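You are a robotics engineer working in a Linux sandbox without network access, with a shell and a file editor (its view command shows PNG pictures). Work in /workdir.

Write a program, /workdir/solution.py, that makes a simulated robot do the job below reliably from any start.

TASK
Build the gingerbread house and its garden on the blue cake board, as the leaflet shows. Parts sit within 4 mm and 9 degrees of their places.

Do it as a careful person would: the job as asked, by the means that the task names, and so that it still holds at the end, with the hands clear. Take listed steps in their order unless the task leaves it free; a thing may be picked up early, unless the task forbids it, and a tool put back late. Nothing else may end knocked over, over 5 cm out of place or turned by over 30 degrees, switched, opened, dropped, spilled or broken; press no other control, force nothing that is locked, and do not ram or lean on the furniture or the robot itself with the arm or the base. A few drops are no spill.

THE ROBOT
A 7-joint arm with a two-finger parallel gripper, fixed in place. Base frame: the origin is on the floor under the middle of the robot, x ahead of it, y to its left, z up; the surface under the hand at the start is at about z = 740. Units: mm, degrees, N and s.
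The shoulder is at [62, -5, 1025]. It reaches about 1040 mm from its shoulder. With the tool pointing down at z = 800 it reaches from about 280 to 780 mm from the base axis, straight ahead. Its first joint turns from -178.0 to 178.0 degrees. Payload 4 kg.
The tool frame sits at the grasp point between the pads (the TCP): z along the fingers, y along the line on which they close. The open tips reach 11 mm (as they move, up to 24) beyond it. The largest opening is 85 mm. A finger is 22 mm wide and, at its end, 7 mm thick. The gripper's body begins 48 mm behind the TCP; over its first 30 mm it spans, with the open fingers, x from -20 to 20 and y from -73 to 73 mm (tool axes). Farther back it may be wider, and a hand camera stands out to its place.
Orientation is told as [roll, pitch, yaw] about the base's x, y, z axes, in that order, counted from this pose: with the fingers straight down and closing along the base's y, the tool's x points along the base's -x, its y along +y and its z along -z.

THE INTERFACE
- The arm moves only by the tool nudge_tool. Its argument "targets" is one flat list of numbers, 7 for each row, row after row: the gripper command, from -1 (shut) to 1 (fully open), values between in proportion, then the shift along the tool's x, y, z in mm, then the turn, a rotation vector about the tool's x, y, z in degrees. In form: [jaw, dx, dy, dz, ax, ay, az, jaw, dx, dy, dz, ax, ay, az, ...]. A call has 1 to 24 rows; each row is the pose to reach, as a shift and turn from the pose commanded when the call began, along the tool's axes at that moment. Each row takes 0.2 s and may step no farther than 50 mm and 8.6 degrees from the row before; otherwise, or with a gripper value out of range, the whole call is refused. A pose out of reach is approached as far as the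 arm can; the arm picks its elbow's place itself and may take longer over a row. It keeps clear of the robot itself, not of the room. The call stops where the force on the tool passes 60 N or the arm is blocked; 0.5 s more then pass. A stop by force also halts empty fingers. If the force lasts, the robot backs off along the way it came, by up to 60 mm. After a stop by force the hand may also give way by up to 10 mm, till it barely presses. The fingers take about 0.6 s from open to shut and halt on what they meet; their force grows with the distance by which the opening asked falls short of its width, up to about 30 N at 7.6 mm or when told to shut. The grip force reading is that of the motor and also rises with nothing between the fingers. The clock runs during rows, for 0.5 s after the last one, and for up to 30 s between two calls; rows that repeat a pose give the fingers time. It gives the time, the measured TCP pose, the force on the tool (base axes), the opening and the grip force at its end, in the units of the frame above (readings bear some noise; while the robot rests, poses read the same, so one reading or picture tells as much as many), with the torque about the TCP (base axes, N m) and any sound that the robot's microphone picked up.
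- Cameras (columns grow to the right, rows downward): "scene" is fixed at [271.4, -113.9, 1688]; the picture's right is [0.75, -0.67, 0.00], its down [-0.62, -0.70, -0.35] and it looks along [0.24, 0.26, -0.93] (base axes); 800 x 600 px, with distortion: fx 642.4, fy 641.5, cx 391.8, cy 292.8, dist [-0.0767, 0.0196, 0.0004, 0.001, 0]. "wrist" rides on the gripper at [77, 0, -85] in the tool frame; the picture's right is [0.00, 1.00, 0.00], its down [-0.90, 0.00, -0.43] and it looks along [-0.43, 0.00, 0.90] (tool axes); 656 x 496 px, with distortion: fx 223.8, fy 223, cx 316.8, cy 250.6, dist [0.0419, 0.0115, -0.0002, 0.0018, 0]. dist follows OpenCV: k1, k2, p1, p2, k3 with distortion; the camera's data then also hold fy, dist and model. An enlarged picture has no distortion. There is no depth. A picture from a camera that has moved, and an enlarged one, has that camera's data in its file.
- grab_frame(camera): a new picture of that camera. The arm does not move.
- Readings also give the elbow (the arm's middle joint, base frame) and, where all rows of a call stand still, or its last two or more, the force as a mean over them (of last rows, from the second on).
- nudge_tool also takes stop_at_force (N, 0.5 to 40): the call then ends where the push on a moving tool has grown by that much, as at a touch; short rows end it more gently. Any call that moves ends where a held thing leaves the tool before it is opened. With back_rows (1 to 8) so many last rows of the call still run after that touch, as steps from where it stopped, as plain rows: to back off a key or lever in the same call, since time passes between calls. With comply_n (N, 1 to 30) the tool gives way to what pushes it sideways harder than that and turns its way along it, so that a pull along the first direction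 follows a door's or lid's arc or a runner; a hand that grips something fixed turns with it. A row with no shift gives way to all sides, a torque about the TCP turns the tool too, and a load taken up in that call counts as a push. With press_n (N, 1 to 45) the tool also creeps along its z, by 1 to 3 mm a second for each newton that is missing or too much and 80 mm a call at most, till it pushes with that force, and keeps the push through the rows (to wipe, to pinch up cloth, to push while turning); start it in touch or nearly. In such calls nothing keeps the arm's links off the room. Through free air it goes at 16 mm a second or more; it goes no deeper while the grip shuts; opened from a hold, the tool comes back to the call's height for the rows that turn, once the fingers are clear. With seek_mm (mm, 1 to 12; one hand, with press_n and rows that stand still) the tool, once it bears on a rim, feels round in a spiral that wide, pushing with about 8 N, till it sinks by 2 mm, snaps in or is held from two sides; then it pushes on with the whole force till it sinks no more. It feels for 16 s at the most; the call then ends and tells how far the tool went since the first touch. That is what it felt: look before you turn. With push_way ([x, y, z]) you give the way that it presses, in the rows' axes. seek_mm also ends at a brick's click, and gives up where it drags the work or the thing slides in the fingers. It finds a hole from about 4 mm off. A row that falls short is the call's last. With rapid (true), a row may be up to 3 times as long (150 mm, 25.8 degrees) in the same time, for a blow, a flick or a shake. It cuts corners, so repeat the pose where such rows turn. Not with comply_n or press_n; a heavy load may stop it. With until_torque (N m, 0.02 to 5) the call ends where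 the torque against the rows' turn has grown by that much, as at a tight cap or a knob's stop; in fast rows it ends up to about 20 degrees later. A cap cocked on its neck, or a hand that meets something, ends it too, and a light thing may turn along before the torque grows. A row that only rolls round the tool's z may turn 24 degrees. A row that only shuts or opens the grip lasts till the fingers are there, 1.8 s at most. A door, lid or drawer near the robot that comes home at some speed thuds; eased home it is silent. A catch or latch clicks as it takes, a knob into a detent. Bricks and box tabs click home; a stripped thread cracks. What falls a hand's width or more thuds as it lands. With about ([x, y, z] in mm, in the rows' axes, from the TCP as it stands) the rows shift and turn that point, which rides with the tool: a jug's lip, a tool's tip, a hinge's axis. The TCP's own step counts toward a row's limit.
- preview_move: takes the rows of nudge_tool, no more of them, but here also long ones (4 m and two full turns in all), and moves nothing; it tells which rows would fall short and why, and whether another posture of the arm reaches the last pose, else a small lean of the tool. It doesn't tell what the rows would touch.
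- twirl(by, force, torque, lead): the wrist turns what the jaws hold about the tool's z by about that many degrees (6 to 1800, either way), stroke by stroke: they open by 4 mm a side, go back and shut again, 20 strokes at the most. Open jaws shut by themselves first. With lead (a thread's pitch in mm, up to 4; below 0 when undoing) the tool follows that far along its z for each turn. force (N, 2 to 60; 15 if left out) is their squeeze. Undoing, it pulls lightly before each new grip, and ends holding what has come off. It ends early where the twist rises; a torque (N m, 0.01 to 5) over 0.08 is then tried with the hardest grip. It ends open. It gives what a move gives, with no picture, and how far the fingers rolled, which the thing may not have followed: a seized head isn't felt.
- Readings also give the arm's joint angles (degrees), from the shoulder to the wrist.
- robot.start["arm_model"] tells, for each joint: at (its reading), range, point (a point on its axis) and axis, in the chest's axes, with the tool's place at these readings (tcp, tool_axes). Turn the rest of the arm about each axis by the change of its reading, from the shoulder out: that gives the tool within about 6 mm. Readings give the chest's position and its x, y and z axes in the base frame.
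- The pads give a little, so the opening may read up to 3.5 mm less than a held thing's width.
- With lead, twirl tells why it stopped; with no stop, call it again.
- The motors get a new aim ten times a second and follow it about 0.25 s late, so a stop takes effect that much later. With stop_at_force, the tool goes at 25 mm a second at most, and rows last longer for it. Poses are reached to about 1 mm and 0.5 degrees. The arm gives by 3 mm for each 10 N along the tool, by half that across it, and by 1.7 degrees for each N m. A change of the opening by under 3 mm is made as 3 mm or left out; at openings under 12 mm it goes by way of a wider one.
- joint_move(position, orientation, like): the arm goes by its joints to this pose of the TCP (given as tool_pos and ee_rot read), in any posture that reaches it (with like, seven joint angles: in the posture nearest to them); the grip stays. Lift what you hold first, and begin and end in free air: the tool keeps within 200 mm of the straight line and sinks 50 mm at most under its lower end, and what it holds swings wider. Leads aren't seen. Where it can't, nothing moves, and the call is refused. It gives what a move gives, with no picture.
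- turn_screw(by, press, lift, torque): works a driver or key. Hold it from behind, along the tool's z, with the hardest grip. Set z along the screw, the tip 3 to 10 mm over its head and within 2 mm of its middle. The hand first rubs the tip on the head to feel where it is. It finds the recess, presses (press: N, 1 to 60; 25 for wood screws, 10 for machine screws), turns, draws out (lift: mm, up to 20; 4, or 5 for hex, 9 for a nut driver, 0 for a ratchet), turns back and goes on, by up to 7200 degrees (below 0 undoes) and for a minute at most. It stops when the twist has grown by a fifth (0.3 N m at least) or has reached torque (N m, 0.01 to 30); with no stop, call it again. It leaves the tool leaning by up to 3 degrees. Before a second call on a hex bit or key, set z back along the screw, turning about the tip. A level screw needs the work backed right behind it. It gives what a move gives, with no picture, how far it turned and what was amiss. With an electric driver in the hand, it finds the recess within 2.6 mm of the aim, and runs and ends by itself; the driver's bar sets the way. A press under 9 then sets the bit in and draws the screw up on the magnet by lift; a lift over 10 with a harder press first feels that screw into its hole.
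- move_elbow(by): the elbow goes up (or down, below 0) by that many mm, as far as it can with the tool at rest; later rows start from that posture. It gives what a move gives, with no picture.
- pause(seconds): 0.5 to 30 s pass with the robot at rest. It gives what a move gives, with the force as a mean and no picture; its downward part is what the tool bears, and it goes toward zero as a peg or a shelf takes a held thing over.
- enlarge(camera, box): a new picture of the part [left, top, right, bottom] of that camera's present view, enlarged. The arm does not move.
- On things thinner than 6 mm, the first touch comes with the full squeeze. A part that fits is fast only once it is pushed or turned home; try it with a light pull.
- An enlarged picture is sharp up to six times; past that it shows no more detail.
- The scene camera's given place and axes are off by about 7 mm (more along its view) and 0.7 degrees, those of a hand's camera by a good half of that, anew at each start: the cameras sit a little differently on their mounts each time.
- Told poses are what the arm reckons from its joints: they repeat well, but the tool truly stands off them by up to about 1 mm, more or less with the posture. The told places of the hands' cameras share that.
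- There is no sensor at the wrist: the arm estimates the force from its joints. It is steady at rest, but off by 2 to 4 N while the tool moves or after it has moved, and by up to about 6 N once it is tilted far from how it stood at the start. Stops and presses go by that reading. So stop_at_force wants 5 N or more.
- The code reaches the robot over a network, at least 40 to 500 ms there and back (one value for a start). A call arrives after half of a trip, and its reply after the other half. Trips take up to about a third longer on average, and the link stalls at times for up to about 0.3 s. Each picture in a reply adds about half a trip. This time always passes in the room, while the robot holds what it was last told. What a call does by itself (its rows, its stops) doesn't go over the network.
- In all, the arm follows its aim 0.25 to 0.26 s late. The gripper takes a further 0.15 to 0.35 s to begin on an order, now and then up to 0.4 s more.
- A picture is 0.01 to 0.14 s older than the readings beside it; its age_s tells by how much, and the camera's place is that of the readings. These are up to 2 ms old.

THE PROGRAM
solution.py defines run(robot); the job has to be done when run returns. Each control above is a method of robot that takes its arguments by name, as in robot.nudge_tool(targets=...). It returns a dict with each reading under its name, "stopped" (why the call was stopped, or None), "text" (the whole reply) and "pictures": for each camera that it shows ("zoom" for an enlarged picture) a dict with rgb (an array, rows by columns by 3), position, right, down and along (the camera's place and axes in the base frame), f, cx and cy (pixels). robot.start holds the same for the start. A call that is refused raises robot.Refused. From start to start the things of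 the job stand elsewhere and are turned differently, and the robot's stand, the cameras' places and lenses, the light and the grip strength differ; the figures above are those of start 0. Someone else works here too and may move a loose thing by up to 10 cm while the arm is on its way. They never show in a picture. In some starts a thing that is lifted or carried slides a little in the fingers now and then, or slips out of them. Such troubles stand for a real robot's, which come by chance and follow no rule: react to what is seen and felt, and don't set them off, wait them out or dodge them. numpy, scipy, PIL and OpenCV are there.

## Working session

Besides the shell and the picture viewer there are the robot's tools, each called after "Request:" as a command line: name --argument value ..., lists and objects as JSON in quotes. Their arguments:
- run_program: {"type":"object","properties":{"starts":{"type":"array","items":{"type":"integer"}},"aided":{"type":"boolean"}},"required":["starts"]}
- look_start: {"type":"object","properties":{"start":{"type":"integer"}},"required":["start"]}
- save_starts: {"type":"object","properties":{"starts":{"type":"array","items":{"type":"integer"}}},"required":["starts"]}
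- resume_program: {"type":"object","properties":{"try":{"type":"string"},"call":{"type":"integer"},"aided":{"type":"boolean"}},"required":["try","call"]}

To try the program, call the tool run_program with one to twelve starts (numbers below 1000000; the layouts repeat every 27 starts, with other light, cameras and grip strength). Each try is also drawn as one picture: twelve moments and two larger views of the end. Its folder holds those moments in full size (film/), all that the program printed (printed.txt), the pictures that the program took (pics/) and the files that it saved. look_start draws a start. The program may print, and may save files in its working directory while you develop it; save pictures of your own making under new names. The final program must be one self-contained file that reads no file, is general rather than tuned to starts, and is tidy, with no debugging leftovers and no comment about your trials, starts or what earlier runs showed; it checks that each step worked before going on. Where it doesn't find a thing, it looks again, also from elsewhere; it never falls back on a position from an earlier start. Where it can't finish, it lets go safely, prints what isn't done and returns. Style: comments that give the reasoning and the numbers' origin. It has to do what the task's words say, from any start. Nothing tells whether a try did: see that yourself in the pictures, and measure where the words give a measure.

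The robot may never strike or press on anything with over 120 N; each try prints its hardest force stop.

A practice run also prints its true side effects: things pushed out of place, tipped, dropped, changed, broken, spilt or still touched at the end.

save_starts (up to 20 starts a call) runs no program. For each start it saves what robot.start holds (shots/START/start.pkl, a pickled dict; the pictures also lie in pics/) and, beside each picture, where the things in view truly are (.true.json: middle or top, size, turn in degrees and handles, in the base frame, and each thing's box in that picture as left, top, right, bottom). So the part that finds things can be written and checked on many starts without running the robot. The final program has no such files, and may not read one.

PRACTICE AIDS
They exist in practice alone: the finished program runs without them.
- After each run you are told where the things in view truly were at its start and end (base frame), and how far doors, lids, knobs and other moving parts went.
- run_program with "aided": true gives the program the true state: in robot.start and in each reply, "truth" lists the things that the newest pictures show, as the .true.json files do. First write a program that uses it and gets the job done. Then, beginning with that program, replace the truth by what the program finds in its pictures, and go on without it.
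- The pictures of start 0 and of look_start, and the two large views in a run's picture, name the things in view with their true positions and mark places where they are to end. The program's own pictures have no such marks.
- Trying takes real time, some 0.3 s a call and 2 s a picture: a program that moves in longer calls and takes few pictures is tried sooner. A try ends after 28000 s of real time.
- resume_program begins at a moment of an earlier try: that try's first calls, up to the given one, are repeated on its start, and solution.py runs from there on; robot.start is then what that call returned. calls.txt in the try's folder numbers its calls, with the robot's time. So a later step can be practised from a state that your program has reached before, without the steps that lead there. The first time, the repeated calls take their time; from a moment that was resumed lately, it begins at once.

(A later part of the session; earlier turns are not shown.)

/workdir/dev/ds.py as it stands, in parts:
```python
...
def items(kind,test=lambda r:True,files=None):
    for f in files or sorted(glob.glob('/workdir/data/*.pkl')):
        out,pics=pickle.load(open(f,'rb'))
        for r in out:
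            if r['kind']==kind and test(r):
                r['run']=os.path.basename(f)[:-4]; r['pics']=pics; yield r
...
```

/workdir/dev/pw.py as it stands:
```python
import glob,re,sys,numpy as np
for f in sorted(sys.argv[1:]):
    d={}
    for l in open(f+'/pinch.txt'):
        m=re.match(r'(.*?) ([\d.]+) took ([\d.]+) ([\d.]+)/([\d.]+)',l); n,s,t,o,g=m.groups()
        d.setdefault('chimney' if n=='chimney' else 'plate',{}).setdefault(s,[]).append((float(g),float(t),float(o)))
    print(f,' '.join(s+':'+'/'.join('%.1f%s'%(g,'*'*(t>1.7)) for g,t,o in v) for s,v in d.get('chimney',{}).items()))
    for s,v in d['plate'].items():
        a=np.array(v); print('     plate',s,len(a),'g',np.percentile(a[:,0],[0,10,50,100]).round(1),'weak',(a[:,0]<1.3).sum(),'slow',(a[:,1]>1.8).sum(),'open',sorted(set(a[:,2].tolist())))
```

Request:
run_program --starts '[30,33,38,43,46,50]' --aided true

```text
start 30: the program ran to its end; ended at 485 s after 336 calls; force stops 0; side effects: none; picture: runs/032_start30/film.png
truly, at the start (base frame, mm): blue cake board middle [293.0, 503.0, 754.0], turned -46.0 degrees; gingerbread window gable middle [161.0, 723.0, 803.0], turned -44.0 degrees; gingerbread door gable middle [192.0, 755.0, 803.0], turned -44.0 degrees; gingerbread side piece middle [3.0, 562.0, 781.0], turned -44.0 degrees; gingerbread side piece middle [35.0, 594.0, 781.0], turned -44.0 degrees; gingerbread roof piece middle [421.0, 325.0, 762.0], turned 45.0 degrees; gingerbread roof piece middle [486.0, 390.0, 762.0], turned 45.0 degrees; gingerbread chimney middle [542.0, 445.0, 768.0], turned -45.0 degrees; forked tree half middle [98.0, 659.0, 783.0], turned -44.0 degrees; pointed tree half middle [129.0, 691.0, 793.0], turned -44.0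 degrees; gingerbread figure middle [66.0, 626.0, 783.0], turned -44.0 degrees; red lollipop middle [574.0, 411.0, 784.0], turned -45.0 degrees; yellow lollipop middle [511.0, 478.0, 784.0], turned -45.0 degrees; gingerbread fence middle [347.0, 251.0, 766.0], turned -45.0 degrees; gingerbread fence middle [377.0, 281.0, 766.0], turned -45.0 degrees; slotted holder middle [98.0, 659.0, 749.0], turned -44.0 degrees
truly, at the end (base frame, mm): blue cake board middle [293.0, 503.0, 754.0], turned -46.0 degrees; gingerbread window gable middle [161.0, 723.0, 803.0], turned -44.0 degrees; gingerbread door gable middle [192.0, 755.0, 803.0], turned -44.0 degrees; gingerbread side piece middle [4.0, 562.0, 781.0], turned -44.0 degrees; gingerbread side piece middle [35.0, 594.0, 781.0], turned -44.0 degrees; gingerbread roof piece middle [421.0, 325.0, 762.0], turned 45.0 degrees; gingerbread roof piece middle [486.0, 390.0, 762.0], turned 45.0 degrees; gingerbread chimney middle [542.0, 446.0, 768.0], turned -45.0 degrees; forked tree half middle [98.0, 658.0, 783.0], turned -44.0 degrees; pointed tree half middle [129.0, 691.0, 793.0], turned -44.0 degrees; gingerbread figure middle [67.0, 626.0, 783.0], turned -45.0 degrees; red lollipop middle [575.0, 410.0, 784.0], turned -44.0 degrees; yellow lollipop middle [511.0, 478.0, 784.0], turned -45.0 degrees; gingerbread fence middle [347.0, 251.0, 766.0], turned -45.0 degrees; gingerbread fence middle [377.0, 281.0, 766.0], turned -45.0 degrees; flat holder middle [446.0, 350.0, 752.0], turned -45.0 degrees
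All parts are in their places.

start 33: the program ran to its end; ended at 339 s after 183 calls; force stops 0; side effects: none; picture: runs/032_start33/film.png
truly, at the start (base frame, mm): blue cake board middle [578.0, 207.0, 754.0], turned -88.0 degrees; gingerbread window gable middle [578.0, 429.0, 803.0], turned -92.0 degrees; gingerbread door gable middle [623.0, 427.0, 803.0], turned -92.0 degrees; gingerbread side piece middle [353.0, 436.0, 781.0], turned -92.0 degrees; gingerbread side piece middle [398.0, 435.0, 781.0], turned -92.0 degrees; gingerbread roof piece middle [478.0, -18.0, 762.0], turned 0.0 degrees; gingerbread roof piece middle [570.0, -18.0, 762.0], turned 0.0 degrees; gingerbread chimney middle [648.0, -18.0, 768.0], turned -90.0 degrees; forked tree half middle [488.0, 432.0, 783.0], turned -92.0 degrees; pointed tree half middle [533.0, 430.0, 793.0], turned -92.0 degrees; gingerbread figure middle [443.0, 433.0, 783.0], turned -92.0 degrees; red lollipop middle [647.0, -66.0, 784.0], turned -90.0 degrees; yellow lollipop middle [650.0, 27.0, 784.0], turned -90.0 degrees; gingerbread fence middle [373.0, -18.0, 766.0], turned -90.0 degrees; gingerbread fence middle [415.0, -18.0, 766.0], turned -90.0 degrees; flat holder middle [513.0, -18.0, 752.0], turned -90.0 degrees
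truly, at the end (base frame, mm): blue cake board middle [578.0, 207.0, 754.0], turned -88.0 degrees; gingerbread window gable middle [578.0, 429.0, 803.0], turned -92.0 degrees; gingerbread door gable middle [623.0, 427.0, 803.0], turned -92.0 degrees; gingerbread side piece middle [353.0, 436.0, 781.0], turned -92.0 degrees; gingerbread side piece middle [398.0, 435.0, 781.0], turned -92.0 degrees; gingerbread roof piece middle [478.0, -18.0, 762.0], turned 0.0 degrees; gingerbread roof piece middle [570.0, -18.0, 762.0], turned 0.0 degrees; gingerbread chimney middle [648.0, -18.0, 768.0], turned -90.0 degrees; forked tree half middle [488.0, 432.0, 783.0], turned -92.0 degrees; pointed tree half middle [533.0, 430.0, 793.0], turned -92.0 degrees; gingerbread figure middle [443.0, 433.0, 783.0], turned -92.0 degrees; red lollipop middle [647.0, -66.0, 784.0], turned -90.0 degrees; yellow lollipop middle [650.0, 27.0, 784.0], turned -90.0 degrees; gingerbread fence middle [373.0, -18.0, 766.0], turned -90.0 degrees; gingerbread fence middle [415.0, -18.0, 766.0], turned -90.0 degrees
looking again: the board isn't to be seen
looking again: the board isn't to be seen
Stopped: the board isn't to be seen. Not in place: window gable, door gable, left side piece, right side piece, left roof, right roof, chimney, forked tree half, pointed tree half, red lollipop, yellow lollipop, figure, left fence, right fence.

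start 38: the program ran to its end; ended at 465 s after 333 calls; force stops 0; side effects: none; picture: runs/032_start38/film.png
truly, at the start (base frame, mm): blue cake board middle [529.0, 259.0, 754.0], turned -86.0 degrees; gingerbread window gable middle [531.0, 483.0, 803.0], turned -93.0 degrees; gingerbread door gable middle [576.0, 481.0, 803.0], turned -93.0 degrees; gingerbread side piece middle [306.0, 494.0, 781.0], turned -93.0 degrees; gingerbread side piece middle [351.0, 492.0, 781.0], turned -93.0 degrees; gingerbread roof piece middle [416.0, 38.0, 762.0], turned 0.0 degrees; gingerbread roof piece middle [508.0, 37.0, 762.0], turned 0.0 degrees; gingerbread chimney middle [586.0, 37.0, 768.0], turned -90.0 degrees; forked tree half middle [441.0, 488.0, 783.0], turned -93.0 degrees; pointed tree half middle [486.0, 485.0, 793.0], turned -93.0 degrees; gingerbread figure middle [396.0, 490.0, 783.0], turned -93.0 degrees; red lollipop middle [585.0, -10.0, 784.0], turned -90.0 degrees; yellow lollipop middle [587.0, 82.0, 784.0], turned -90.0 degrees; gingerbread fence middle [311.0, 38.0, 766.0], turned -90.0 degrees; gingerbread fence middle [353.0, 38.0, 766.0], turned -90.0 degrees; slotted holder middle [441.0, 488.0, 749.0], turned -93.0 degrees
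truly, at the end (base frame, mm): blue cake board middle [529.0, 259.0, 754.0], turned -86.0 degrees; gingerbread window gable middle [531.0, 483.0, 803.0], turned -93.0 degrees; gingerbread door gable middle [576.0, 481.0, 803.0], turned -93.0 degrees; gingerbread side piece middle [306.0, 494.0, 781.0], turned -93.0 degrees; gingerbread side piece middle [351.0, 492.0, 781.0], turned -93.0 degrees; gingerbread roof piece middle [416.0, 38.0, 762.0], turned 0.0 degrees; gingerbread roof piece middle [508.0, 37.0, 762.0], turned 0.0 degrees; gingerbread chimney middle [586.0, 37.0, 768.0], turned -90.0 degrees; forked tree half middle [441.0, 488.0, 783.0], turned -93.0 degrees; pointed tree half middle [486.0, 485.0, 793.0], turned -93.0 degrees; gingerbread figure middle [396.0, 492.0, 783.0], turned -93.0 degrees; red lollipop middle [584.0, -11.0, 784.0], turned -89.0 degrees; yellow lollipop middle [588.0, 82.0, 784.0], turned -90.0 degrees; gingerbread fence middle [311.0, 38.0, 766.0], turned -90.0 degrees; gingerbread fence middle [353.0, 38.0, 766.0], turned -90.0 degrees; flat holder middle [451.0, 38.0, 752.0], turned -90.0 degrees
All parts are in their places.

start 43: the program ran to its end; ended at 335 s after 178 calls; force stops 0; side effects: none; picture: runs/032_start43/film.png
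truly, at the start (base frame, mm): blue cake board middle [537.0, 121.0, 754.0], turned -88.0 degrees; gingerbread window gable middle [603.0, 338.0, 803.0], turned -90.0 degrees; gingerbread door gable middle [648.0, 338.0, 803.0], turned -90.0 degrees; gingerbread side piece middle [378.0, 338.0, 781.0], turned -90.0 degrees; gingerbread side piece middle [423.0, 338.0, 781.0], turned -90.0 degrees; gingerbread roof piece middle [496.0, -112.0, 762.0], turned 1.0 degrees; gingerbread roof piece middle [588.0, -111.0, 762.0], turned 1.0 degrees; gingerbread chimney middle [666.0, -109.0, 768.0], turned -89.0 degrees; forked tree half middle [513.0, 338.0, 783.0], turned -90.0 degrees; pointed tree half middle [558.0, 338.0, 793.0], turned -90.0 degrees; gingerbread figure middle [468.0, 338.0, 783.0], turned -90.0 degrees; red lollipop middle [666.0, -157.0, 784.0], turned -89.0 degrees; yellow lollipop middle [667.0, -64.0, 784.0], turned -89.0 degrees; gingerbread fence middle [391.0, -114.0, 766.0], turned -89.0 degrees; gingerbread fence middle [433.0, -113.0, 766.0], turned -89.0 degrees; slotted holder middle [513.0, 338.0, 749.0], turned -90.0 degrees
truly, at the end (base frame, mm): blue cake board middle [537.0, 121.0, 754.0], turned -88.0 degrees; gingerbread window gable middle [603.0, 338.0, 803.0], turned -90.0 degrees; gingerbread door gable middle [648.0, 338.0, 803.0], turned -90.0 degrees; gingerbread side piece middle [378.0, 338.0, 781.0], turned -90.0 degrees; gingerbread side piece middle [423.0, 338.0, 781.0], turned -90.0 degrees; gingerbread roof piece middle [496.0, -112.0, 762.0], turned 1.0 degrees; gingerbread roof piece middle [588.0, -111.0, 762.0], turned 1.0 degrees; gingerbread chimney middle [666.0, -109.0, 768.0], turned -89.0 degrees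; forked tree half middle [513.0, 338.0, 783.0], turned -90.0 degrees; pointed tree half middle [558.0, 338.0, 793.0], turned -90.0 degrees; gingerbread figure middle [468.0, 338.0, 783.0], turned -90.0 degrees; red lollipop middle [666.0, -157.0, 784.0], turned -89.0 degrees; yellow lollipop middle [667.0, -64.0, 784.0], turned -89.0 degrees; gingerbread fence middle [391.0, -114.0, 766.0], turned -89.0 degrees; gingerbread fence middle [433.0, -113.0, 766.0], turned -89.0 degrees
looking again: the board isn't to be seen
looking again: the board isn't to be seen
Stopped: the board isn't to be seen. Not in place: window gable, door gable, left side piece, right side piece, left roof, right roof, chimney, forked tree half, pointed tree half, red lollipop, yellow lollipop, figure, left fence, right fence.

start 46: the program ran to its end; ended at 486 s after 332 calls; force stops 0; side effects: none; picture: runs/032_start46/film.png
truly, at the start (base frame, mm): blue cake board middle [461.0, 259.0, 754.0], turned 97.0 degrees; gingerbread window gable middle [619.0, 498.0, 803.0], turned -90.0 degrees; gingerbread door gable middle [664.0, 498.0, 803.0], turned -90.0 degrees; gingerbread side piece middle [394.0, 498.0, 781.0], turned -90.0 degrees; gingerbread side piece middle [439.0, 498.0, 781.0], turned -90.0 degrees; gingerbread roof piece middle [478.0, 32.0, 762.0], turned 0.0 degrees; gingerbread roof piece middle [570.0, 32.0, 762.0], turned 0.0 degrees; gingerbread chimney middle [648.0, 32.0, 768.0], turned -90.0 degrees; forked tree half middle [529.0, 498.0, 783.0], turned -90.0 degrees; pointed tree half middle [574.0, 498.0, 793.0], turned -90.0 degrees; gingerbread figure middle [484.0, 498.0, 783.0], turned -90.0 degrees; red lollipop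 middle [647.0, -16.0, 784.0], turned -90.0 degrees; yellow lollipop middle [650.0, 77.0, 784.0], turned -90.0 degrees; gingerbread fence middle [373.0, 32.0, 766.0], turned -90.0 degrees; gingerbread fence middle [415.0, 32.0, 766.0], turned -90.0 degrees; folded t-shirt middle [563.0, -153.0, 771.0], turned -89.0 degrees
truly, at the end (base frame, mm): blue cake board middle [461.0, 259.0, 754.0], turned 97.0 degrees; gingerbread window gable middle [619.0, 498.0, 803.0], turned -90.0 degrees; gingerbread door gable middle [664.0, 498.0, 803.0], turned -90.0 degrees; gingerbread side piece middle [394.0, 498.0, 781.0], turned -90.0 degrees; gingerbread side piece middle [439.0, 498.0, 781.0], turned -90.0 degrees; gingerbread roof piece middle [478.0, 32.0, 762.0], turned 0.0 degrees; gingerbread roof piece middle [570.0, 32.0, 762.0], turned 0.0 degrees; gingerbread chimney middle [648.0, 32.0, 768.0], turned -90.0 degrees; forked tree half middle [529.0, 498.0, 783.0], turned -90.0 degrees; pointed tree half middle [574.0, 498.0, 793.0], turned -90.0 degrees; gingerbread figure middle [484.0, 498.0, 783.0], turned -90.0 degrees; red lollipop middle [646.0, -17.0, 784.0], turned -89.0 degrees; yellow lollipop middle [651.0, 76.0, 784.0], turned -90.0 degrees; gingerbread fence middle [373.0, 32.0, 766.0], turned -90.0 degrees; gingerbread fence middle [415.0, 32.0, 766.0], turned -90.0 degrees; flat holder middle [513.0, 32.0, 752.0], turned -90.0 degrees
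All parts are in their places.

start 50: the program ran to its end; ended at 476 s after 336 calls; force stops 0; side effects: none; picture: runs/032_start50/film.png
truly, at the start (base frame, mm): blue cake board middle [489.0, 215.0, 754.0], turned -92.0 degrees; gingerbread window gable middle [556.0, 440.0, 803.0], turned -90.0 degrees; gingerbread door gable middle [601.0, 440.0, 803.0], turned -90.0 degrees; gingerbread side piece middle [331.0, 439.0, 781.0], turned -90.0 degrees; gingerbread side piece middle [376.0, 439.0, 781.0], turned -90.0 degrees; gingerbread roof piece middle [408.0, -6.0, 762.0], turned -1.0 degrees; gingerbread roof piece middle [500.0, -7.0, 762.0], turned -1.0 degrees; gingerbread chimney middle [578.0, -8.0, 768.0], turned -91.0 degrees; forked tree half middle [466.0, 440.0, 783.0], turned -90.0 degrees; pointed tree half middle [511.0, 440.0, 793.0], turned -90.0 degrees; gingerbread figure middle [421.0, 439.0, 783.0], turned -90.0 degrees; red lollipop middle [577.0, -56.0, 784.0], turned -91.0 degrees; yellow lollipop middle [580.0, 37.0, 784.0], turned -91.0 degrees; gingerbread fence middle [303.0, -5.0, 766.0], turned -91.0 degrees; gingerbread fence middle [345.0, -5.0, 766.0], turned -91.0 degrees; folded t-shirt middle [513.0, -203.0, 771.0], turned -89.0 degrees
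truly, at the end (base frame, mm): blue cake board middle [489.0, 215.0, 754.0], turned -92.0 degrees; gingerbread window gable middle [556.0, 440.0, 803.0], turned -90.0 degrees; gingerbread door gable middle [601.0, 440.0, 803.0], turned -90.0 degrees; gingerbread side piece middle [331.0, 439.0, 781.0], turned -90.0 degrees; gingerbread side piece middle [376.0, 439.0, 781.0], turned -90.0 degrees; gingerbread roof piece middle [408.0, -6.0, 762.0], turned -1.0 degrees; gingerbread roof piece middle [500.0, -7.0, 762.0], turned -1.0 degrees; gingerbread chimney middle [578.0, -8.0, 768.0], turned -91.0 degrees; forked tree half middle [466.0, 440.0, 783.0], turned -90.0 degrees; pointed tree half middle [511.0, 440.0, 793.0], turned -90.0 degrees; gingerbread figure middle [421.0, 439.0, 783.0], turned -90.0 degrees; red lollipop middle [576.0, -57.0, 784.0], turned -90.0 degrees; yellow lollipop middle [581.0, 36.0, 784.0], turned -90.0 degrees; gingerbread fence middle [303.0, -5.0, 766.0], turned -91.0 degrees; gingerbread fence middle [345.0, -5.0, 766.0], turned -91.0 degrees; peg block middle [330.0, -180.0, 760.0], turned -90.0 degrees
All parts are in their places.
```

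```bash
cd /workdir && python dev/pw.py runs/032_start{30,38,46,50}; grep -v "   arm" runs/032_start33/log.txt | head -20; grep -v "   arm" runs/032_start43/log.txt | head; ls runs/032_start33/pics | head; cat mosaic.py
```

```text
runs/032_start30 0.5:1.0/0.0 0.6:2.4/0.2 0.7:1.7/2.4 0.8:2.5/1.7 0.9:3.0/2.7 1.0:2.9/2.7 1.1:2.2/2.5 1.2:2.6/2.6 1.3:2.4/2.6 1.4:2.0/2.6 1.5:2.8/2.7 1.6:2.8*/2.1 1.7:4.8/2.4 1.8:4.8/4.9
     plate 0.7 56 g [1.9 2.3 2.7 3.6] weak 0 slow 0 open [6.9, 7.1]
     plate 0.8 56 g [1.9 2.3 2.7 3.5] weak 0 slow 0 open [6.9]
runs/032_start38 0.5:1.9/0.3 0.6:3.1/0.2 0.7:3.7/0.1 0.8:3.1/3.3 0.9:3.6/3.2 1.0:3.5/4.2 1.1:3.8/3.6 1.2:3.4/3.2 1.3:3.7/3.4 1.4:2.9/3.7 1.5:3.5/3.5 1.6:3.5*/3.6 1.7:4.4*/14.3 1.8:4.4/6.5
     plate 0.7 56 g [3.2 3.6 4.2 5.1] weak 0 slow 0 open [6.8, 7.1]
     plate 0.8 56 g [3.2 3.6 4.2 5. ] weak 0 slow 0 open [6.8, 7.1]
runs/032_start46 0.5:2.5/0.0 0.6:3.0/0.6 0.7:3.1/0.2 0.8:3.2/3.3 0.9:3.0/3.6 1.0:3.8/3.5 1.1:3.7/3.5 1.2:3.1/3.7 1.3:6.8*/3.9 1.4:7.7*/7.2* 1.5:7.6*/14.1 1.6:7.1*/7.4* 1.7:9.0/7.5* 1.8:10.7/10.3
     plate 0.7 56 g [0.  3.6 4.2 5.4] weak 1 slow 0 open [6.8, 7.2]
     plate 0.8 56 g [1.3 3.8 4.2 5.3] weak 0 slow 0 open [6.8, 7.2]
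runs/032_start50 0.5:0.7/0.0 0.6:3.1/0.4 0.7:3.4/0.3 0.8:3.1/4.3 0.9:3.4/3.3 1.0:3.9/3.7 1.1:3.8/3.6 1.2:3.4/4.3 1.3:7.3*/4.2 1.4:7.9*/7.9* 1.5:15.2/7.0* 1.6:7.7*/7.6* 1.7:10.5/14.4 1.8:10.6/11.0
     plate 0.7 56 g [0.1 3.5 4.3 5.5] weak 1 slow 0 open [6.8, 7.2]
     plate 0.8 56 g [1.6 3.6 4.2 5.2] weak 0 slow 0 open [6.8, 7.2]
[18/5] board q0.34/0.14 s0.24 n5567 at [584.  225.5 754.3] ypr [-87.6  -0.    0. ]
[29/10] board q0.39/0.14 s0.26 n5566 at [585.1 197.9 754.3] ypr [-87.5  -0.    0. ]
[43/14] board q0.20/0.07 s0.15 n4343 at [594.1 198.7 753.5] ypr [-87.4  -0.   -0. ]
[54/18] board q0.24/0.10 s0.16 n5582 at [589.5 227.3 753.7] ypr [-87.5  -0.   -0. ]
[67/18] board none
[76/23] board q0.23/0.07 s0.16 n5577 at [589.4 227.7 753.7] ypr [-87.5  -0.   -0. ]
[94/24] board q0.12/0.06 s0.04 n430 at [  27.3 -875.4  754. ] ypr [-153.   -0.   -0.]
[110/29] board q0.24/0.09 s0.16 n5633 at [589.3 227.6 753.7] ypr [-87.5  -0.    0. ]
[110/29] SETBACK survey the board isn't to be seen
[124/34] board q0.25/0.10 s0.16 n5604 at [585.  225.8 754.2] ypr [-87.5  -0.    0. ]
[136/38] board q0.39/0.14 s0.26 n5572 at [585.  198.  754.3] ypr [-87.5  -0.    0. ]
[147/42] board q0.34/0.12 s0.24 n4323 at [588.4 198.8 754.1] ypr [-87.5  -0.    0. ]
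[159/47] board q0.25/0.08 s0.17 n5574 at [590.7 194.9 753.8] ypr [-87.5  -0.    0. ]
[176/47] board none
[187/51] board q0.24/0.10 s0.16 n5549 at [589.4 227.5 753.7] ypr [-87.5  -0.   -0. ]
[208/52] board q0.09/0.06 s0.04 n438 at [  35.9 -876.3  754. ] ypr [-152.1    0.     0. ]
[224/57] board q0.24/0.10 s0.16 n5627 at [589.1 227.9 753.8] ypr [-87.6  -0.    0. ]
[224/57] SETBACK survey the board isn't to be seen
[238/61] board q0.33/0.14 s0.24 n5589 at [583.9 225.4 754.3] ypr [-87.6  -0.    0. ]
[250/66] board q0.37/0.12 s0.25 n5629 at [584.9 195.1 754.3] ypr [-87.5  -0.    0. ]
[18/5] board q0.29/0.10 s0.21 n5736 at [549.4 104.3 753.9] ypr [-88.1  -0.    0. ]
[31/10] board q0.29/0.10 s0.21 n5728 at [549.2 104.9 753.9] ypr [-88.1   0.    0. ]
[42/15] board q0.30/0.12 s0.22 n5308 at [548.8 106.8 754.1] ypr [-88.1  -0.    0. ]
[54/19] board q0.28/0.10 s0.18 n5733 at [549.  136.1 753.8] ypr [-88.2   0.    0. ]
[71/20] board none
[82/24] board q0.27/0.09 s0.18 n5726 at [548.7 136.3 753.8] ypr [-88.2   0.    0. ]
[100/25] board none
[114/29] board q0.28/0.10 s0.18 n5731 at [548.8 136.4 753.8] ypr [-88.2   0.    0. ]
[114/29] SETBACK survey the board isn't to be seen
[126/34] board q0.29/0.10 s0.21 n5734 at [549.1 104.5 753.9] ypr [-88.1  -0.    0. ]
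000_scene.json
000_scene.png
000_wrist.json
000_wrist.png
006_zoom.json
006_zoom.png
009_zoom.json
009_zoom.png
011_zoom.json
011_zoom.png
import sys,cv2,numpy as np
out=sys.argv[1]; cols=int(sys.argv[2]); w=int(sys.argv[3]); fs=sys.argv[4:]
ims=[]
for f in fs:
    im=cv2.imread(f); h=w*3//4
    s=min(w/im.shape[1],h/im.shape[0]); im=cv2.resize(im,None,fx=s,fy=s,interpolation=cv2.INTER_AREA if s<1 else cv2.INTER_CUBIC)
    c=np.zeros((h,w,3),np.uint8); c[:im.shape[0],:im.shape[1]]=im[:h,:w]
    cv2.putText(c,f.split('/')[-1][:-4],(5,15),0,.5,(0,255,255),1); ims.append(c)
while len(ims)%cols: ims.append(np.zeros_like(ims[0]))
cv2.imwrite(out,np.vstack([np.hstack(ims[i:i+cols]) for i in range(0,len(ims),cols)]))
```

```bash
cd /workdir && python mosaic.py /tmp/m.jpg 3 600 runs/032_start33/pics/{006,009,011}_zoom.png $(ls runs/032_start43/pics/*zoom.png | head -3); cat src/c_vision.py
```

```text
from b_models import *  # DEV

# ------------------------------------------------------------------ pictures

# Colours as ranges of u = log(red / green) and v = log(green / blue), which
# hardly change with shade. They hold once the camera's cast is taken out.
COLOURS = {
    "ginger": ((0.38, 0.90), (0.33, 3.0)),
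    "green": ((-3.0, -0.20), (0.28, 3.0)),
    "blue": ((-0.50, -0.09), (-0.35, 0.0)),
    "white": ((-0.09, 0.13), (-0.10, 0.22)),
    "wood": ((0.10, 0.37), (0.19, 0.75)),
    "red": ((0.85, 3.0), (-0.60, 0.45)),
    "yellow": ((0.05, 0.45), (0.90, 5.0)),
}
# Toward its outline, glossy sugar mirrors its surroundings and pales to these.
PALE = {"red": ((0.15, 3.0), (-0.60, 0.20)), "yellow": ((-0.02, 0.45), (0.25, 5.0))}
BLUE_CHROMA = np.array([-0.20, -0.125])   # the board under neutral light
WOOD_CHROMA = np.array([0.12, 0.24])      # and the table


def within(value, low, high, soft=0.04):
    return np.clip(np.minimum(value - low, high - value) / (2 * soft) + 0.5, 0, 1)


def sample(image, uv):
    """The image at these pixel places, 0 outside it."""
    flat = uv.reshape(-1, 2).astype(np.float32)
    padded = np.zeros((-(-max(len(flat), 1) // 1024) * 1024, 2), np.float32)
    padded[:len(flat)] = flat
    out = cv2.remap(image, padded.reshape(-1, 1024, 2), None, cv2.INTER_LINEAR)
    return out.reshape(-1, *image.shape[2:])[:len(flat)].reshape(uv.shape[:-1] + image.shape[2:])


def camera_pose(picture):
    T = np.eye(4)
    T[:3, :3] = Rotation.from_matrix(np.c_[picture["right"], picture["down"], picture["along"]]).as_matrix()
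    T[:3, 3] = picture["position"]
    return T


class View:
    """An undistorted picture and the pose it was taken from.

    screens are the (solid, pose) pairs of the robot that may stand in its way;
    wobble is how far (mm) it may be shifted against other views.
    """

    def __init__(self, picture, T, cast=(0, 0), screens=(), wobble=0.3):
        self.rgb, self.f = picture["rgb"], picture["f"]
        self.centre = np.array([picture["cx"], picture["cy"]])
        self.size = np.array(self.rgb.shape[1::-1])
        self.T, self.cast, self.screens, self.wobble = T, cast, list(screens), wobble
        self._cache = {}

    @property
    def eye(self):
        return self.T[:3, 3]

    def project(self, points):
        p = (points - self.eye) @ self.T[:3, :3]
        return self.f * p[..., :2] / p[..., 2:].clip(1) + self.centre

    def ray(self, uv):
        d = (np.asarray(uv) - self.centre) / self.f
        return np.concatenate([d, np.ones_like(d[..., :1])], -1) @ self.T[:3, :3].T

    def on_level(self, uv, z):
        ray = self.ray(uv)
        return self.eye + ray * (z - self.eye[2]) / ray[..., 2:]

    def scale(self, points):
        """Pixels per mm at these points."""
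        return self.f / ((points - self.eye) @ self.T[:3, 2]).clip(1)

    def frames(self, points, margin=3):
        uv = self.project(points)
        return np.all((uv > margin) & (uv < self.size - 1 - margin), -1)

    def sees(self, points, others=()):
        """Which points are in the picture with neither the robot nor others before them."""
        seen = self.frames(points)
        for things, depth in ((self.screens, -1.0), (others, 0.3)):
            for solid, T in things:
                i = np.flatnonzero(seen)
                if len(i):
                    back = inv(T)
                    seen[i] = ~solid.hides(apply(back, points[i]), apply(back, self.eye), depth)
        return seen

    def shift(self, by):
        """Correct the pose that the picture was taken from."""
        self.T, self.screens = by @ self.T, [(solid, by @ T) for solid, T in self.screens]

    def _kept(self, key, make):
        if key not in self._cache:
            self._cache[key] = make()
        return self._cache[key]

    @lru_cache(maxsize=12)
    def smooth(self, blur):
        return cv2.GaussianBlur(self.rgb.astype(np.float32), (0, 0), blur)

    def chroma(self):
        def make():
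            log = np.log(self.smooth(1.0) + 6)
            return log[..., :2] - log[..., 1:] - np.float32(self.cast)
        return self._kept("chroma", make)

    def colour(self, name):
        """How much each pixel is of this colour, 0 to 1."""
        def make():
            (u, v), uv = COLOURS[name], self.chroma()
            share = within(uv[..., 0], *u) * within(uv[..., 1], *v)
            # The black fingers are as colourless as icing.
            return share * within(self.smooth(1.0)[..., 1], 50, 999, 15) if name == "white" else share
        return self._kept(name, make)

    def cover(self, things, colour=None):
        """The pixels covered by these things, or by their shapes that may be of one colour."""
        mask = np.zeros(self.rgb.shape[:2], np.uint8)
        for solid, T in things:
            for shape in solid.shapes:
                if colour is None or shape.colour in (None, colour):
                    drawn = [self.project(apply(T, facet)).clip(-9000, 9000) for facet in shape.facets()]
                    if shape.half is None:
                        drawn = [cv2.convexHull(np.concatenate(drawn).astype(np.float32))]
                    for polygon in drawn:
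                        cv2.fillPoly(mask, [np.round(polygon).astype(np.int32)], 1)
        return mask

    def forget(self):
        self._cache = {}


# ------------------------------------------------------------------ fitting a solid to pictures

SWELL = 0.15       # mm by which blur may move a whole silhouette in or out


class Edges:
    """The edges of a solid that a view should show, in the solid's frame."""

    def __init__(self, solid, T, view, others):
        eye = apply(inv(T), view.eye)
        found = [(s.colour, *s.contour(eye)) for s in solid.shapes if s.colour in COLOURS]
        colour = np.concatenate([np.full(len(p), c) for c, p, _, _ in found])
        p, m, rim = (np.concatenate(c) for c in list(zip(*found))[1:])
        length, m = np.linalg.norm(m, axis=1), unit(m)
        # Both sides of an edge have to be in sight for it to be measured.
        seen = view.sees(apply(T, p + 0.15 * m), [(solid, T), *others])
        for side in (-0.8, 0.8):
            seen[seen] = view.sees(apply(T, p + side * m)[seen], others)
        self.view, self.colour, self.p, self.m, self.rim = view, colour[seen], p[seen], m[seen], rim[seen]
        self.length = length[seen]
        # A silhouette before something of its own colour need not show.
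        self.plain = self.rim.copy()
        outside = view.project(apply(T, self.p + 0.8 * self.m))
        for name in set(self.colour) & {"ginger", "green"}:
            self.plain &= (self.colour != name) | (sample(view.cover(others, name), outside) == 0)
        for name in set(self.colour) & set(PALE):
            i, beyond = self.colour == name, self.p + 0.3 * self.m
            own = Solid([s for s in solid.shapes if s.colour == name])
            self.rim[i] &= ~own.hides(beyond[i] + 40 * unit(beyond[i] - eye), eye, 0)
            self.plain &= self.rim

    def measure(self, T, reach):
        """Scan across each edge and score every place where the picture has one."""
        view, n = self.view, len(self.p)
        p, m = apply(T, self.p), self.m @ T[:3, :3].T
        self.pixel = 1 / view.scale(p)
        step = np.maximum(reach / 9, 0.8 * self.pixel)
        blur = float(np.clip(2 ** np.round(np.log2(np.median(step / self.pixel) * 0.7)), 0.5, 4))
        taps = np.arange(-13, 14)
        line = p[:, None] + (step[:, None] * taps)[..., None] * m[:, None]
        along = np.cross(m, unit(p - view.eye)) * np.maximum(self.pixel * 1.5, 0.35)[:, None]
        uv = np.stack([view.project(line + k * along[:, None]) for k in (-1, 0, 1)])
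        rgb = sample(view.smooth(blur), uv).mean(0)
        inside = np.zeros((n, len(taps)), np.float32)
        for name in set(self.colour):
            i = self.colour == name
            inside[i] = sample(view.colour(name), uv[:, i]).mean(0)
            if name in PALE:
                chroma = sample(view.chroma(), uv[:, i]).mean(0)
                pale = within(chroma[..., 0], *PALE[name][0]) * within(chroma[..., 1], *PALE[name][1])
                inside[i] = np.maximum(inside[i], 0.8 * pale)
        # A change of hue counts for more than one of brightness, which shadows also give.
        change = rgb[:, 2:] - rgb[:, :-2]
        level = rgb[:, 2:] + rgb[:, :-2] + 30
        relative = 2 * change / level
        # In deep shade the grain and its smoothing blur the edges, so these count for less.
        self.weight = self.length * (rgb[:, 10:17].max((1, 2)) / 80).clip(0.2, 1) ** 2
        contrast = np.abs(relative.mean(2)) + 3 * relative.std(2)
        strength = np.linalg.norm(change, axis=2) + 3 * (relative.std(2) * level.mean(2))
        a, b, c = strength[:, 1:-3], strength[:, 2:-2], strength[:, 3:-1]
        peak = (b >= a) & (b > c) & view.frames(line, 1)[:, 3:-3]
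        self.places = step[:, None] * (taps[3:-3] + (0.5 * (a - c) / (a - 2 * b + c - 1e-6)).clip(-0.5, 0.5))
        before = np.maximum(inside[:, :-6], inside[:, 1:-5])
        after = np.minimum(inside[:, 6:], inside[:, 5:-1])
        fitting = np.where(self.rim[:, None], (0.05 + before) * (1 - 0.65 * after), 0.4 * before * after)
        self.scores = peak * fitting * np.clip((contrast[:, 2:-2] - 0.03) / 0.15, 0, 1)

    def match(self, moved, spread):
        """For edges moved so far since the scan: the gap to the likeliest place, and its score."""
        gaps = self.places - moved[:, None]
        spread = np.maximum(spread, self.pixel)[:, None]
        best = np.argmax(self.scores / (1 + (gaps / spread) ** 2) ** 2, 1)
        rows = np.arange(len(best))
        return gaps[rows, best], self.scores[rows, best]


class Fit:
    """A pose found in pictures. quality is the share of the silhouette that lies on edges
    of the right colour, weakest the least such share on any of its sides, and count the number
    of edge points looked at. support is a finer measure, for choosing between fits: it
    also weighs how near and how clear the edges are. mount corrects the camera's pose."""

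    def __init__(self, T, quality=0.0, weakest=0.0, count=0, support=0.0, mount=None):
        self.T, self.quality, self.weakest, self.count = T, quality, weakest, count
        self.support, self.mount = support, mount


def levers(T, p, m):
    """How a small shift and turn in the frame T move the points p along m."""
    p, m = apply(inv(T), p), m @ T[:3, :3]
    return np.c_[m, np.radians(np.cross(p, m))]


def fit(solid, T, views, freedom, others=(), reach=4.0, pivot=None, mount=None):
    """Move a solid from T until its edges lie on those in the views.

    freedom gives how far it may be expected to shift and turn along the axes of
    pivot (by default its own). With mount, the same for the camera on its mount,
    which is then solved for as well. The scans narrow from reach to 0.8 mm.
    """
    grip = np.eye(4) if pivot is None else inv(T) @ pivot
    first = T @ grip
    spreads = [freedom, np.full(6, 1e-4) if mount is None else mount]
    spreads += [np.full(3, v.wobble if len(views) > 1 else 1e-4) for v in views]
    # Blur makes silhouettes look a little swollen or shrunk, which must not pass for distance.
    spreads.append([SWELL])
    stiffness = 1 / np.concatenate(spreads).astype(float) ** 2
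    state = np.zeros(len(stiffness))
    reaches = [reach * 0.55 ** k for k in range(8) if reach * 0.55 ** k > 1.0] + [0.8, 0.8]
    edges = []
    for k, span in enumerate(reaches):
        # A camera that is off by a pose sees what a true one would of a solid moved the other way.
        seen = [v.T @ inv(shifted(twist(state[6:12]), state[12 + 3 * i:15 + 3 * i])) @ inv(v.T) @ T
                for i, v in enumerate(views)]
        if k in (0, len(reaches) - 3):
            edges = [Edges(solid, S, v, [(o, S @ inv(T) @ P) for o, P in others]) for S, v in zip(seen, views)]
        used = []
        for i, (e, S) in enumerate(zip(edges, seen)):
            if len(e.p) > 3:
                e.measure(S, span)
                p, m = apply(S, e.p), e.m @ S[:3, :3].T
                J = np.zeros((len(p), len(state)))
                J[:, :6], J[:, 6:12] = levers(S @ grip, p, m), -levers(e.view.T, p, m)
                J[:, 12 + 3 * i:15 + 3 * i], J[:, -1] = J[:, 6:9], e.rim
                used.append((e, J))
        if not used:
            return Fit(T)
        step = np.zeros(len(state))
        for spread in span * np.array([0.8, 0.55, 0.4, 0.3]):
            H, g = np.diag(stiffness), -stiffness * state
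            for e, J in used:
                gap, score = e.match(J @ step + e.rim * state[-1], spread)
                # Neighbouring points share their errors, hence the floor of 0.4 mm.
                noise = 0.4 ** 2 + (1.5 * e.pixel) ** 2 + (0.5 * spread) ** 2
                w = e.weight * score / noise / (1 + (gap / np.maximum(spread, e.pixel)) ** 2) ** 2
                H, g = H + (J.T * w) @ J, g + (J.T * w) @ (gap + J @ step)
            step = np.linalg.solve(H, g)
        T = T @ grip @ twist(step[:6]) @ inv(grip)
        state = state + step
        state[:6] = untwist(inv(first) @ T @ grip)
    tally = []
    for e, J in used:
        gap, score = e.match(J[:, :-1] @ step[:-1] + e.rim * state[-1], 0.3)
        hit = (np.abs(gap) < np.maximum(0.6, 1.2 * e.pixel)) & (score > 0.12)
        right, down = (e.m @ T[:3, :3].T @ e.view.T[:3, :2]).T
        side = np.round(np.arctan2(down, right) / (np.pi / 2)) % 4
        close = score / (1 + (gap / np.maximum(0.4, e.pixel)) ** 2) ** 2
        tally.append(np.c_[hit * e.weight, close * e.weight, e.weight, side][e.plain])
    hits, close, weights, side = np.concatenate(tally).T
    sides = [hits[side == k].sum() / weights[side == k].sum() for k in range(4) if weights[side == k].sum() > 1.5]
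    count = weights.sum()
    # The 15 makes a fit that rests on few points count for less.
    return Fit(T, hits.sum() / max(count, 1), min(sides, default=0), count, close.sum() / (count + 15), twist(state[6:12]))


# ------------------------------------------------------------------ searching pictures for a solid

class Pattern:
    """Fields of colour seen from above, to be searched for like a solid. Each is given by its
    colour and two opposite corners, between which it rises along y; all count the same."""

    def __init__(self, *fields):
        self.colours = np.array([colour for colour, _, _ in fields])
        self.corners = np.array([corners for _, *corners in fields], float)
        self.middle, self.radius = self.corners.mean((0, 1)), np.abs(self.corners).max()

    def patches(self, count):
        field = np.arange(count) % len(self.colours)
        first, second = self.corners[field].transpose(1, 0, 2)
        shares = np.random.default_rng(0).random((count, 2))[:, [0, 1, 1]]
        return first + shares * (second - first), np.tile(Z, (count, 1)), self.colours[field]


class Clues:
    """Where some views show each colour, apart from what known things account for. If the
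    size of what is sought is given, much larger patches (a basket, a card) count for little."""

    def __init__(self, views, known=(), size=None):
        self.views, self.known, self.size, self.maps = views, known, size, {}

    def map(self, view, colour, blur):
        """+1 where the view has the colour, -1 where it hasn't and 0 where that tells
        nothing, smoothed over blur mm at the height of the work."""
        key = (id(view), colour, blur)
        if key not in self.maps:
            scale = view.f / max(60, view.eye[2] - TABLE_TOP - 30)
            if blur:
                # Only one smoothing is needed at a time, and the maps are large.
                self.maps = {k: kept for k, kept in self.maps.items() if k[2] in (0, blur)}
                self.maps[key] = cv2.GaussianBlur(self.map(view, colour, 0), (0, 0), blur * scale)
            else:
                taken = view.cover(self.known, colour) | view.cover(view.screens)
                free = 1 - cv2.dilate(taken, np.ones((int(2 * scale) * 2 + 1,) * 2, np.uint8))
                share = view.colour(colour) * free
                if self.size:
                    share = share * (1 - cv2.blur(share, (int(2.5 * self.size * scale) * 2 + 1,) * 2))
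                self.maps[key] = 2 * share - free
        return self.maps[key]

    def spots(self, colour, points, blur, count):
        """Those of the points at which the views agree best on this colour."""
        votes = np.array([sample(self.map(v, colour, blur), v.project(points)) for v in self.views])
        total = votes.sum(0) / np.sqrt(np.abs(votes).sum(0) + 1)
        best = np.argsort(-total)[:count]
        return points[best[total[best] > 0]]

    def likeness(self, solid, poses, blur, count=160):
        """For each pose, how well the solid's colours would cover those of the views.
        Each patch counts by the area that it turns to the camera."""
        points, normals, colours = solid.patches(count)
        total = np.zeros(len(poses))
        for first in range(0, len(poses), 4000):
            T = poses[first:first + 4000]
            for view in self.views:
                C = (inv(view.T) @ T).astype(np.float32)
                p = points.astype(np.float32) @ np.swapaxes(C[:, :3, :3], 1, 2) + C[:, None, :3, 3]
                uv = view.f * p[..., :2] / p[..., 2:].clip(1) + view.centre.astype(np.float32)
                way = -np.einsum("nji,nj->ni", C[:, :3, :3], unit(C[:, :3, 3]))
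                facing = (way @ normals.T).clip(0)
                for colour in set(colours):
                    i = colours == colour
                    shown = sample(self.map(view, colour, blur), uv[:, i])
                    total[first:first + 4000] += np.sum(shown * facing[:, i], 1)
        return total / len(points)

    def hunt(self, solid, poses, spread, keep=5, count=160):
        """The likeliest few poses of a solid, climbing from the best of those given.

        spread tells how far the given ones lie apart: shifts along, and turns
        about, the base's axes. Steps and smoothing shrink together.
        """
        if not len(poses):
            return []
        blur = max(1.0, 0.6 * spread[0])
        poses = distinct(solid, poses, self.likeness(solid, poses, blur, count), 4 * keep)
        random = np.random.default_rng(0)
        for share in (0.7, 0.5, 0.5, 0.3, 0.3, 0.15, 0.15):
            steps = random.normal(size=(len(poses), 40, 6)) * np.array(spread) * share
            steps[:, 0] = 0
            tries = np.repeat(poses[:, None], 40, 1)
            middles = apply(poses, [solid.middle])
            R = Rotation.from_rotvec(steps[..., 3:].reshape(-1, 3), degrees=True).as_matrix().reshape(-1, 40, 3, 3)
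            tries[..., :3, :3] = R @ tries[..., :3, :3]
            tries[..., :3, 3] = middles + steps[..., :3] - tries[..., :3, :3] @ solid.middle
            scores = self.likeness(solid, tries.reshape(-1, 4, 4), max(1.0, blur * share), 3 * count).reshape(-1, 40)
            poses = tries[np.arange(len(poses)), scores.argmax(1)]
        return list(distinct(solid, poses, scores.max(1), keep))


def distinct(solid, poses, scores, count):
    """The best poses, without those that nearly repeat a better one."""
    poses = poses[np.argsort(-scores)[:3000]]
    marks = apply(poses, [solid.middle, solid.middle + solid.radius * Z, solid.middle + solid.radius * X])
    chosen, free = [], np.ones(len(poses), bool)
    while free.any() and len(chosen) < count:
        chosen.append(free.argmax())
        free &= np.linalg.norm(marks - marks[chosen[-1]], axis=2).max(1) > 0.4 * solid.radius
    return poses[chosen]


def grid(centre, reach, step, levels):
    """Points step apart within reach of a centre, at each of the given heights."""
    xy = np.mgrid[-reach:reach:step, -reach:reach:step].reshape(2, -1).T
    xy = xy[np.linalg.norm(xy, axis=1) < reach] + centre[:2]
    return np.concatenate([np.c_[xy, np.full(len(xy), z)] for z in levels])


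def spun(anchor, places, turn, stances=(np.eye(4),)):
    """All the poses with a solid's point anchor at one of the places: in each of the
    stances and at headings turn degrees apart."""
    turns = np.array([pose(z=yaw) @ S @ pose(-np.array(anchor)) for S in stances for yaw in np.arange(0, 360, turn)])
    poses = np.repeat(turns[None], len(places), 0)
    poses[..., :3, 3] += np.reshape(places, (-1, 1, 3))
    return poses.reshape(-1, 4, 4)
```

View /tmp/m.jpg

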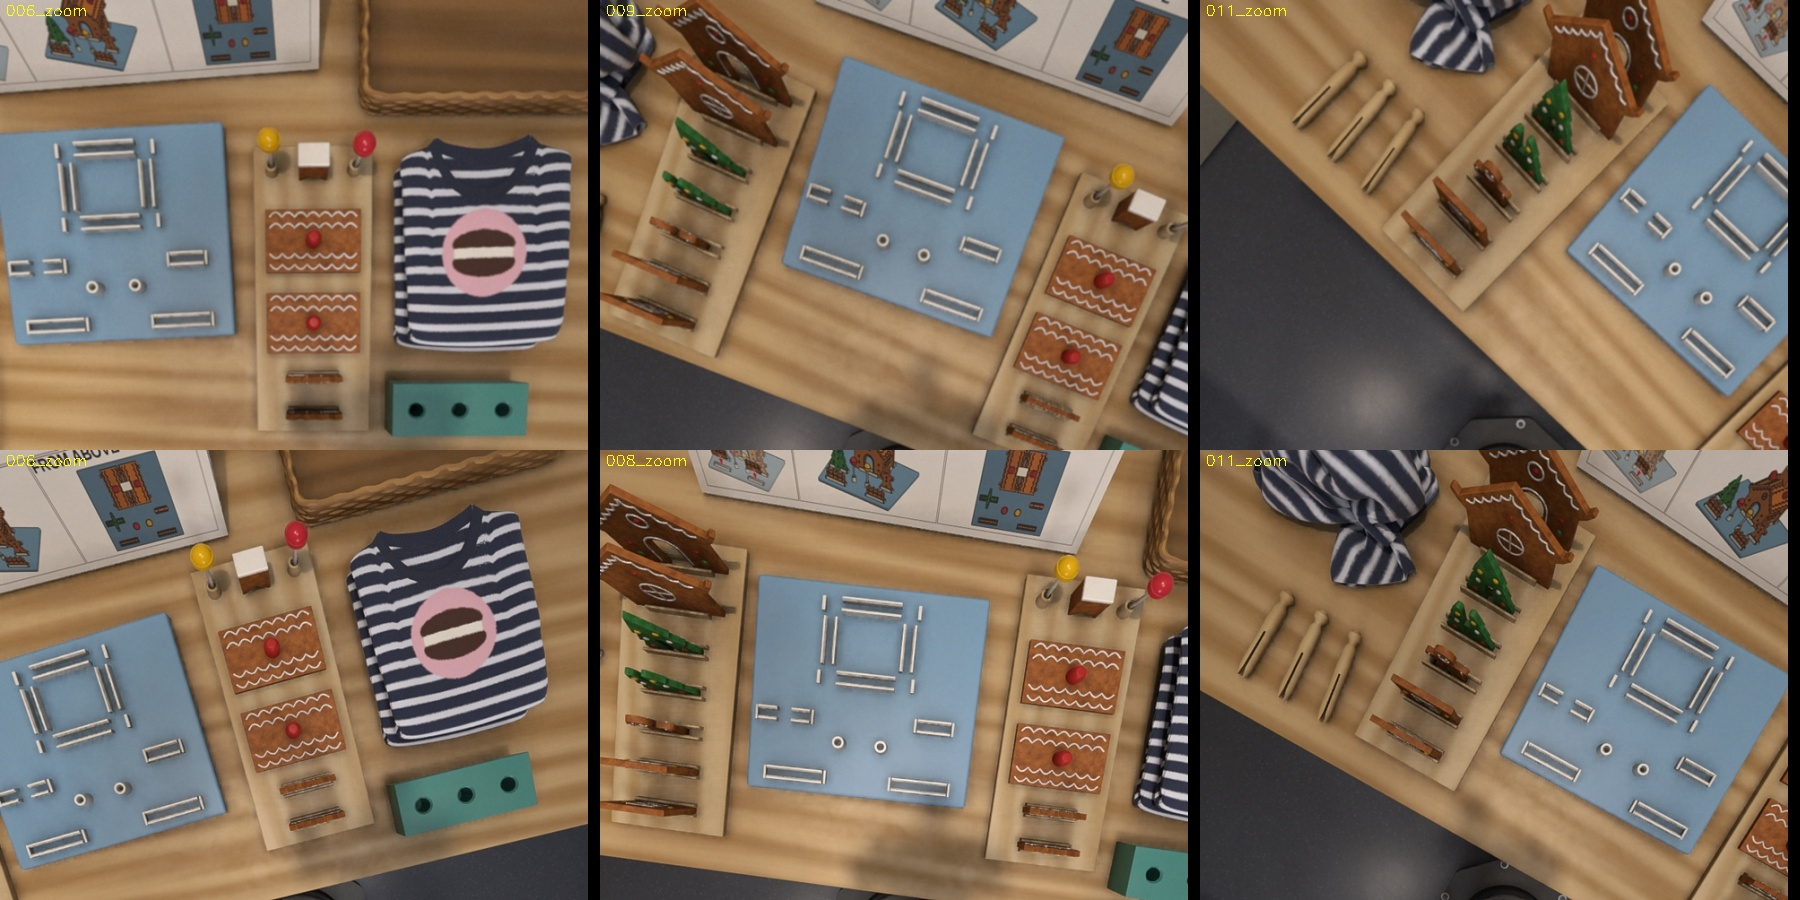

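```bash
cd /workdir && python - <<'E'
import json,glob,collections
seen={}
for f in sorted(glob.glob('runs/0[23]*/tape.txt')):
    try: s=json.loads(open(f).readline())
    except Exception: continue
    t=s.get('truth'); 
    if not t: continue
    t=t.get('things',[]) if isinstance(t,dict) else t
    st=int(f.split('start')[1].split('/')[0])
    seen[st]={x['name']:x.get('size') for x in t}
for st in sorted(seen): print(st,st%27,seen[st].get('blue cake board'))
sz=collections.defaultdict(set)
for st in seen:
    for n,s in seen[st].items(): sz[n].add(tuple(s or ()))
for n in sz: print(n,sorted(sz[n])[:8])
E
ls shots | tr '\n' ' '; sed -n 1,148p src/b_models.py | grep -n -i "board" 
```

```text
0 0 [260.0, 235.0, 28.0]
2 2 [260.0, 235.0, 28.0]
3 3 [260.0, 235.0, 28.0]
5 5 [260.0, 235.0, 28.0]
6 6 [260.0, 235.0, 28.0]
7 7 [260.0, 235.0, 28.0]
11 11 [260.0, 235.0, 28.0]
22 22 [260.0, 235.0, 28.0]
27 0 [260.0, 235.0, 28.0]
28 1 [260.0, 235.0, 28.0]
29 2 [260.0, 235.0, 28.0]
30 3 [260.0, 235.0, 28.0]
31 4 [260.0, 235.0, 28.0]
32 5 [260.0, 235.0, 28.0]
33 6 [260.0, 235.0, 28.0]
34 7 [260.0, 235.0, 28.0]
35 8 [260.0, 235.0, 28.0]
36 9 [260.0, 235.0, 28.0]
37 10 [260.0, 235.0, 28.0]
38 11 [260.0, 235.0, 28.0]
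39 12 [260.0, 235.0, 28.0]
40 13 [260.0, 235.0, 28.0]
41 14 [260.0, 235.0, 28.0]
42 15 [260.0, 235.0, 28.0]
43 16 [260.0, 235.0, 28.0]
44 17 [260.0, 235.0, 28.0]
45 18 [260.0, 235.0, 28.0]
46 19 [260.0, 235.0, 28.0]
47 20 [260.0, 235.0, 28.0]
49 22 [260.0, 235.0, 28.0]
50 23 [260.0, 235.0, 28.0]
51 24 [260.0, 235.0, 28.0]
blue cake board [(260.0, 235.0, 28.0)]
gingerbread window gable [(133.0, 7.0, 106.0)]
gingerbread door gable [(133.0, 7.0, 106.0)]
gingerbread side piece [(69.0, 7.0, 62.0)]
gingerbread roof piece [(69.0, 108.0, 25.0)]
gingerbread chimney [(32.0, 22.0, 36.0)]
forked tree half [(58.0, 7.0, 66.0)]
pointed tree half [(58.0, 7.0, 86.0)]
gingerbread figure [(50.0, 7.0, 67.0)]
red lollipop [(22.0, 22.0, 67.0)]
yellow lollipop [(22.0, 22.0, 67.0)]
gingerbread fence [(64.0, 7.0, 33.0)]
peg block [(150.0, 60.0, 40.0)]
folded t-shirt [(189.0, 229.0, 21.0)]
slotted holder [(135.0, 325.0, 19.0)]
flat holder [(135.0, 325.0, 24.0)]
dolly peg [(15.0, 15.0, 110.0)]
0 1 10 11 12 13 14 15 16 17 18 19 2 20 21 22 23 24 25 26 3 4 5 6 7 8 9 87:# Places on the board: its frame is at the middle of its top, y from the garden to the house.
96:BOARD_THICK = 14.0
97:BOARD_TOP = TABLE_TOP + BOARD_THICK
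99:BOARD = Solid([block(-129.7, 129.7, -117.2, 117.2, -BOARD_THICK, -1.7, "blue"),
```

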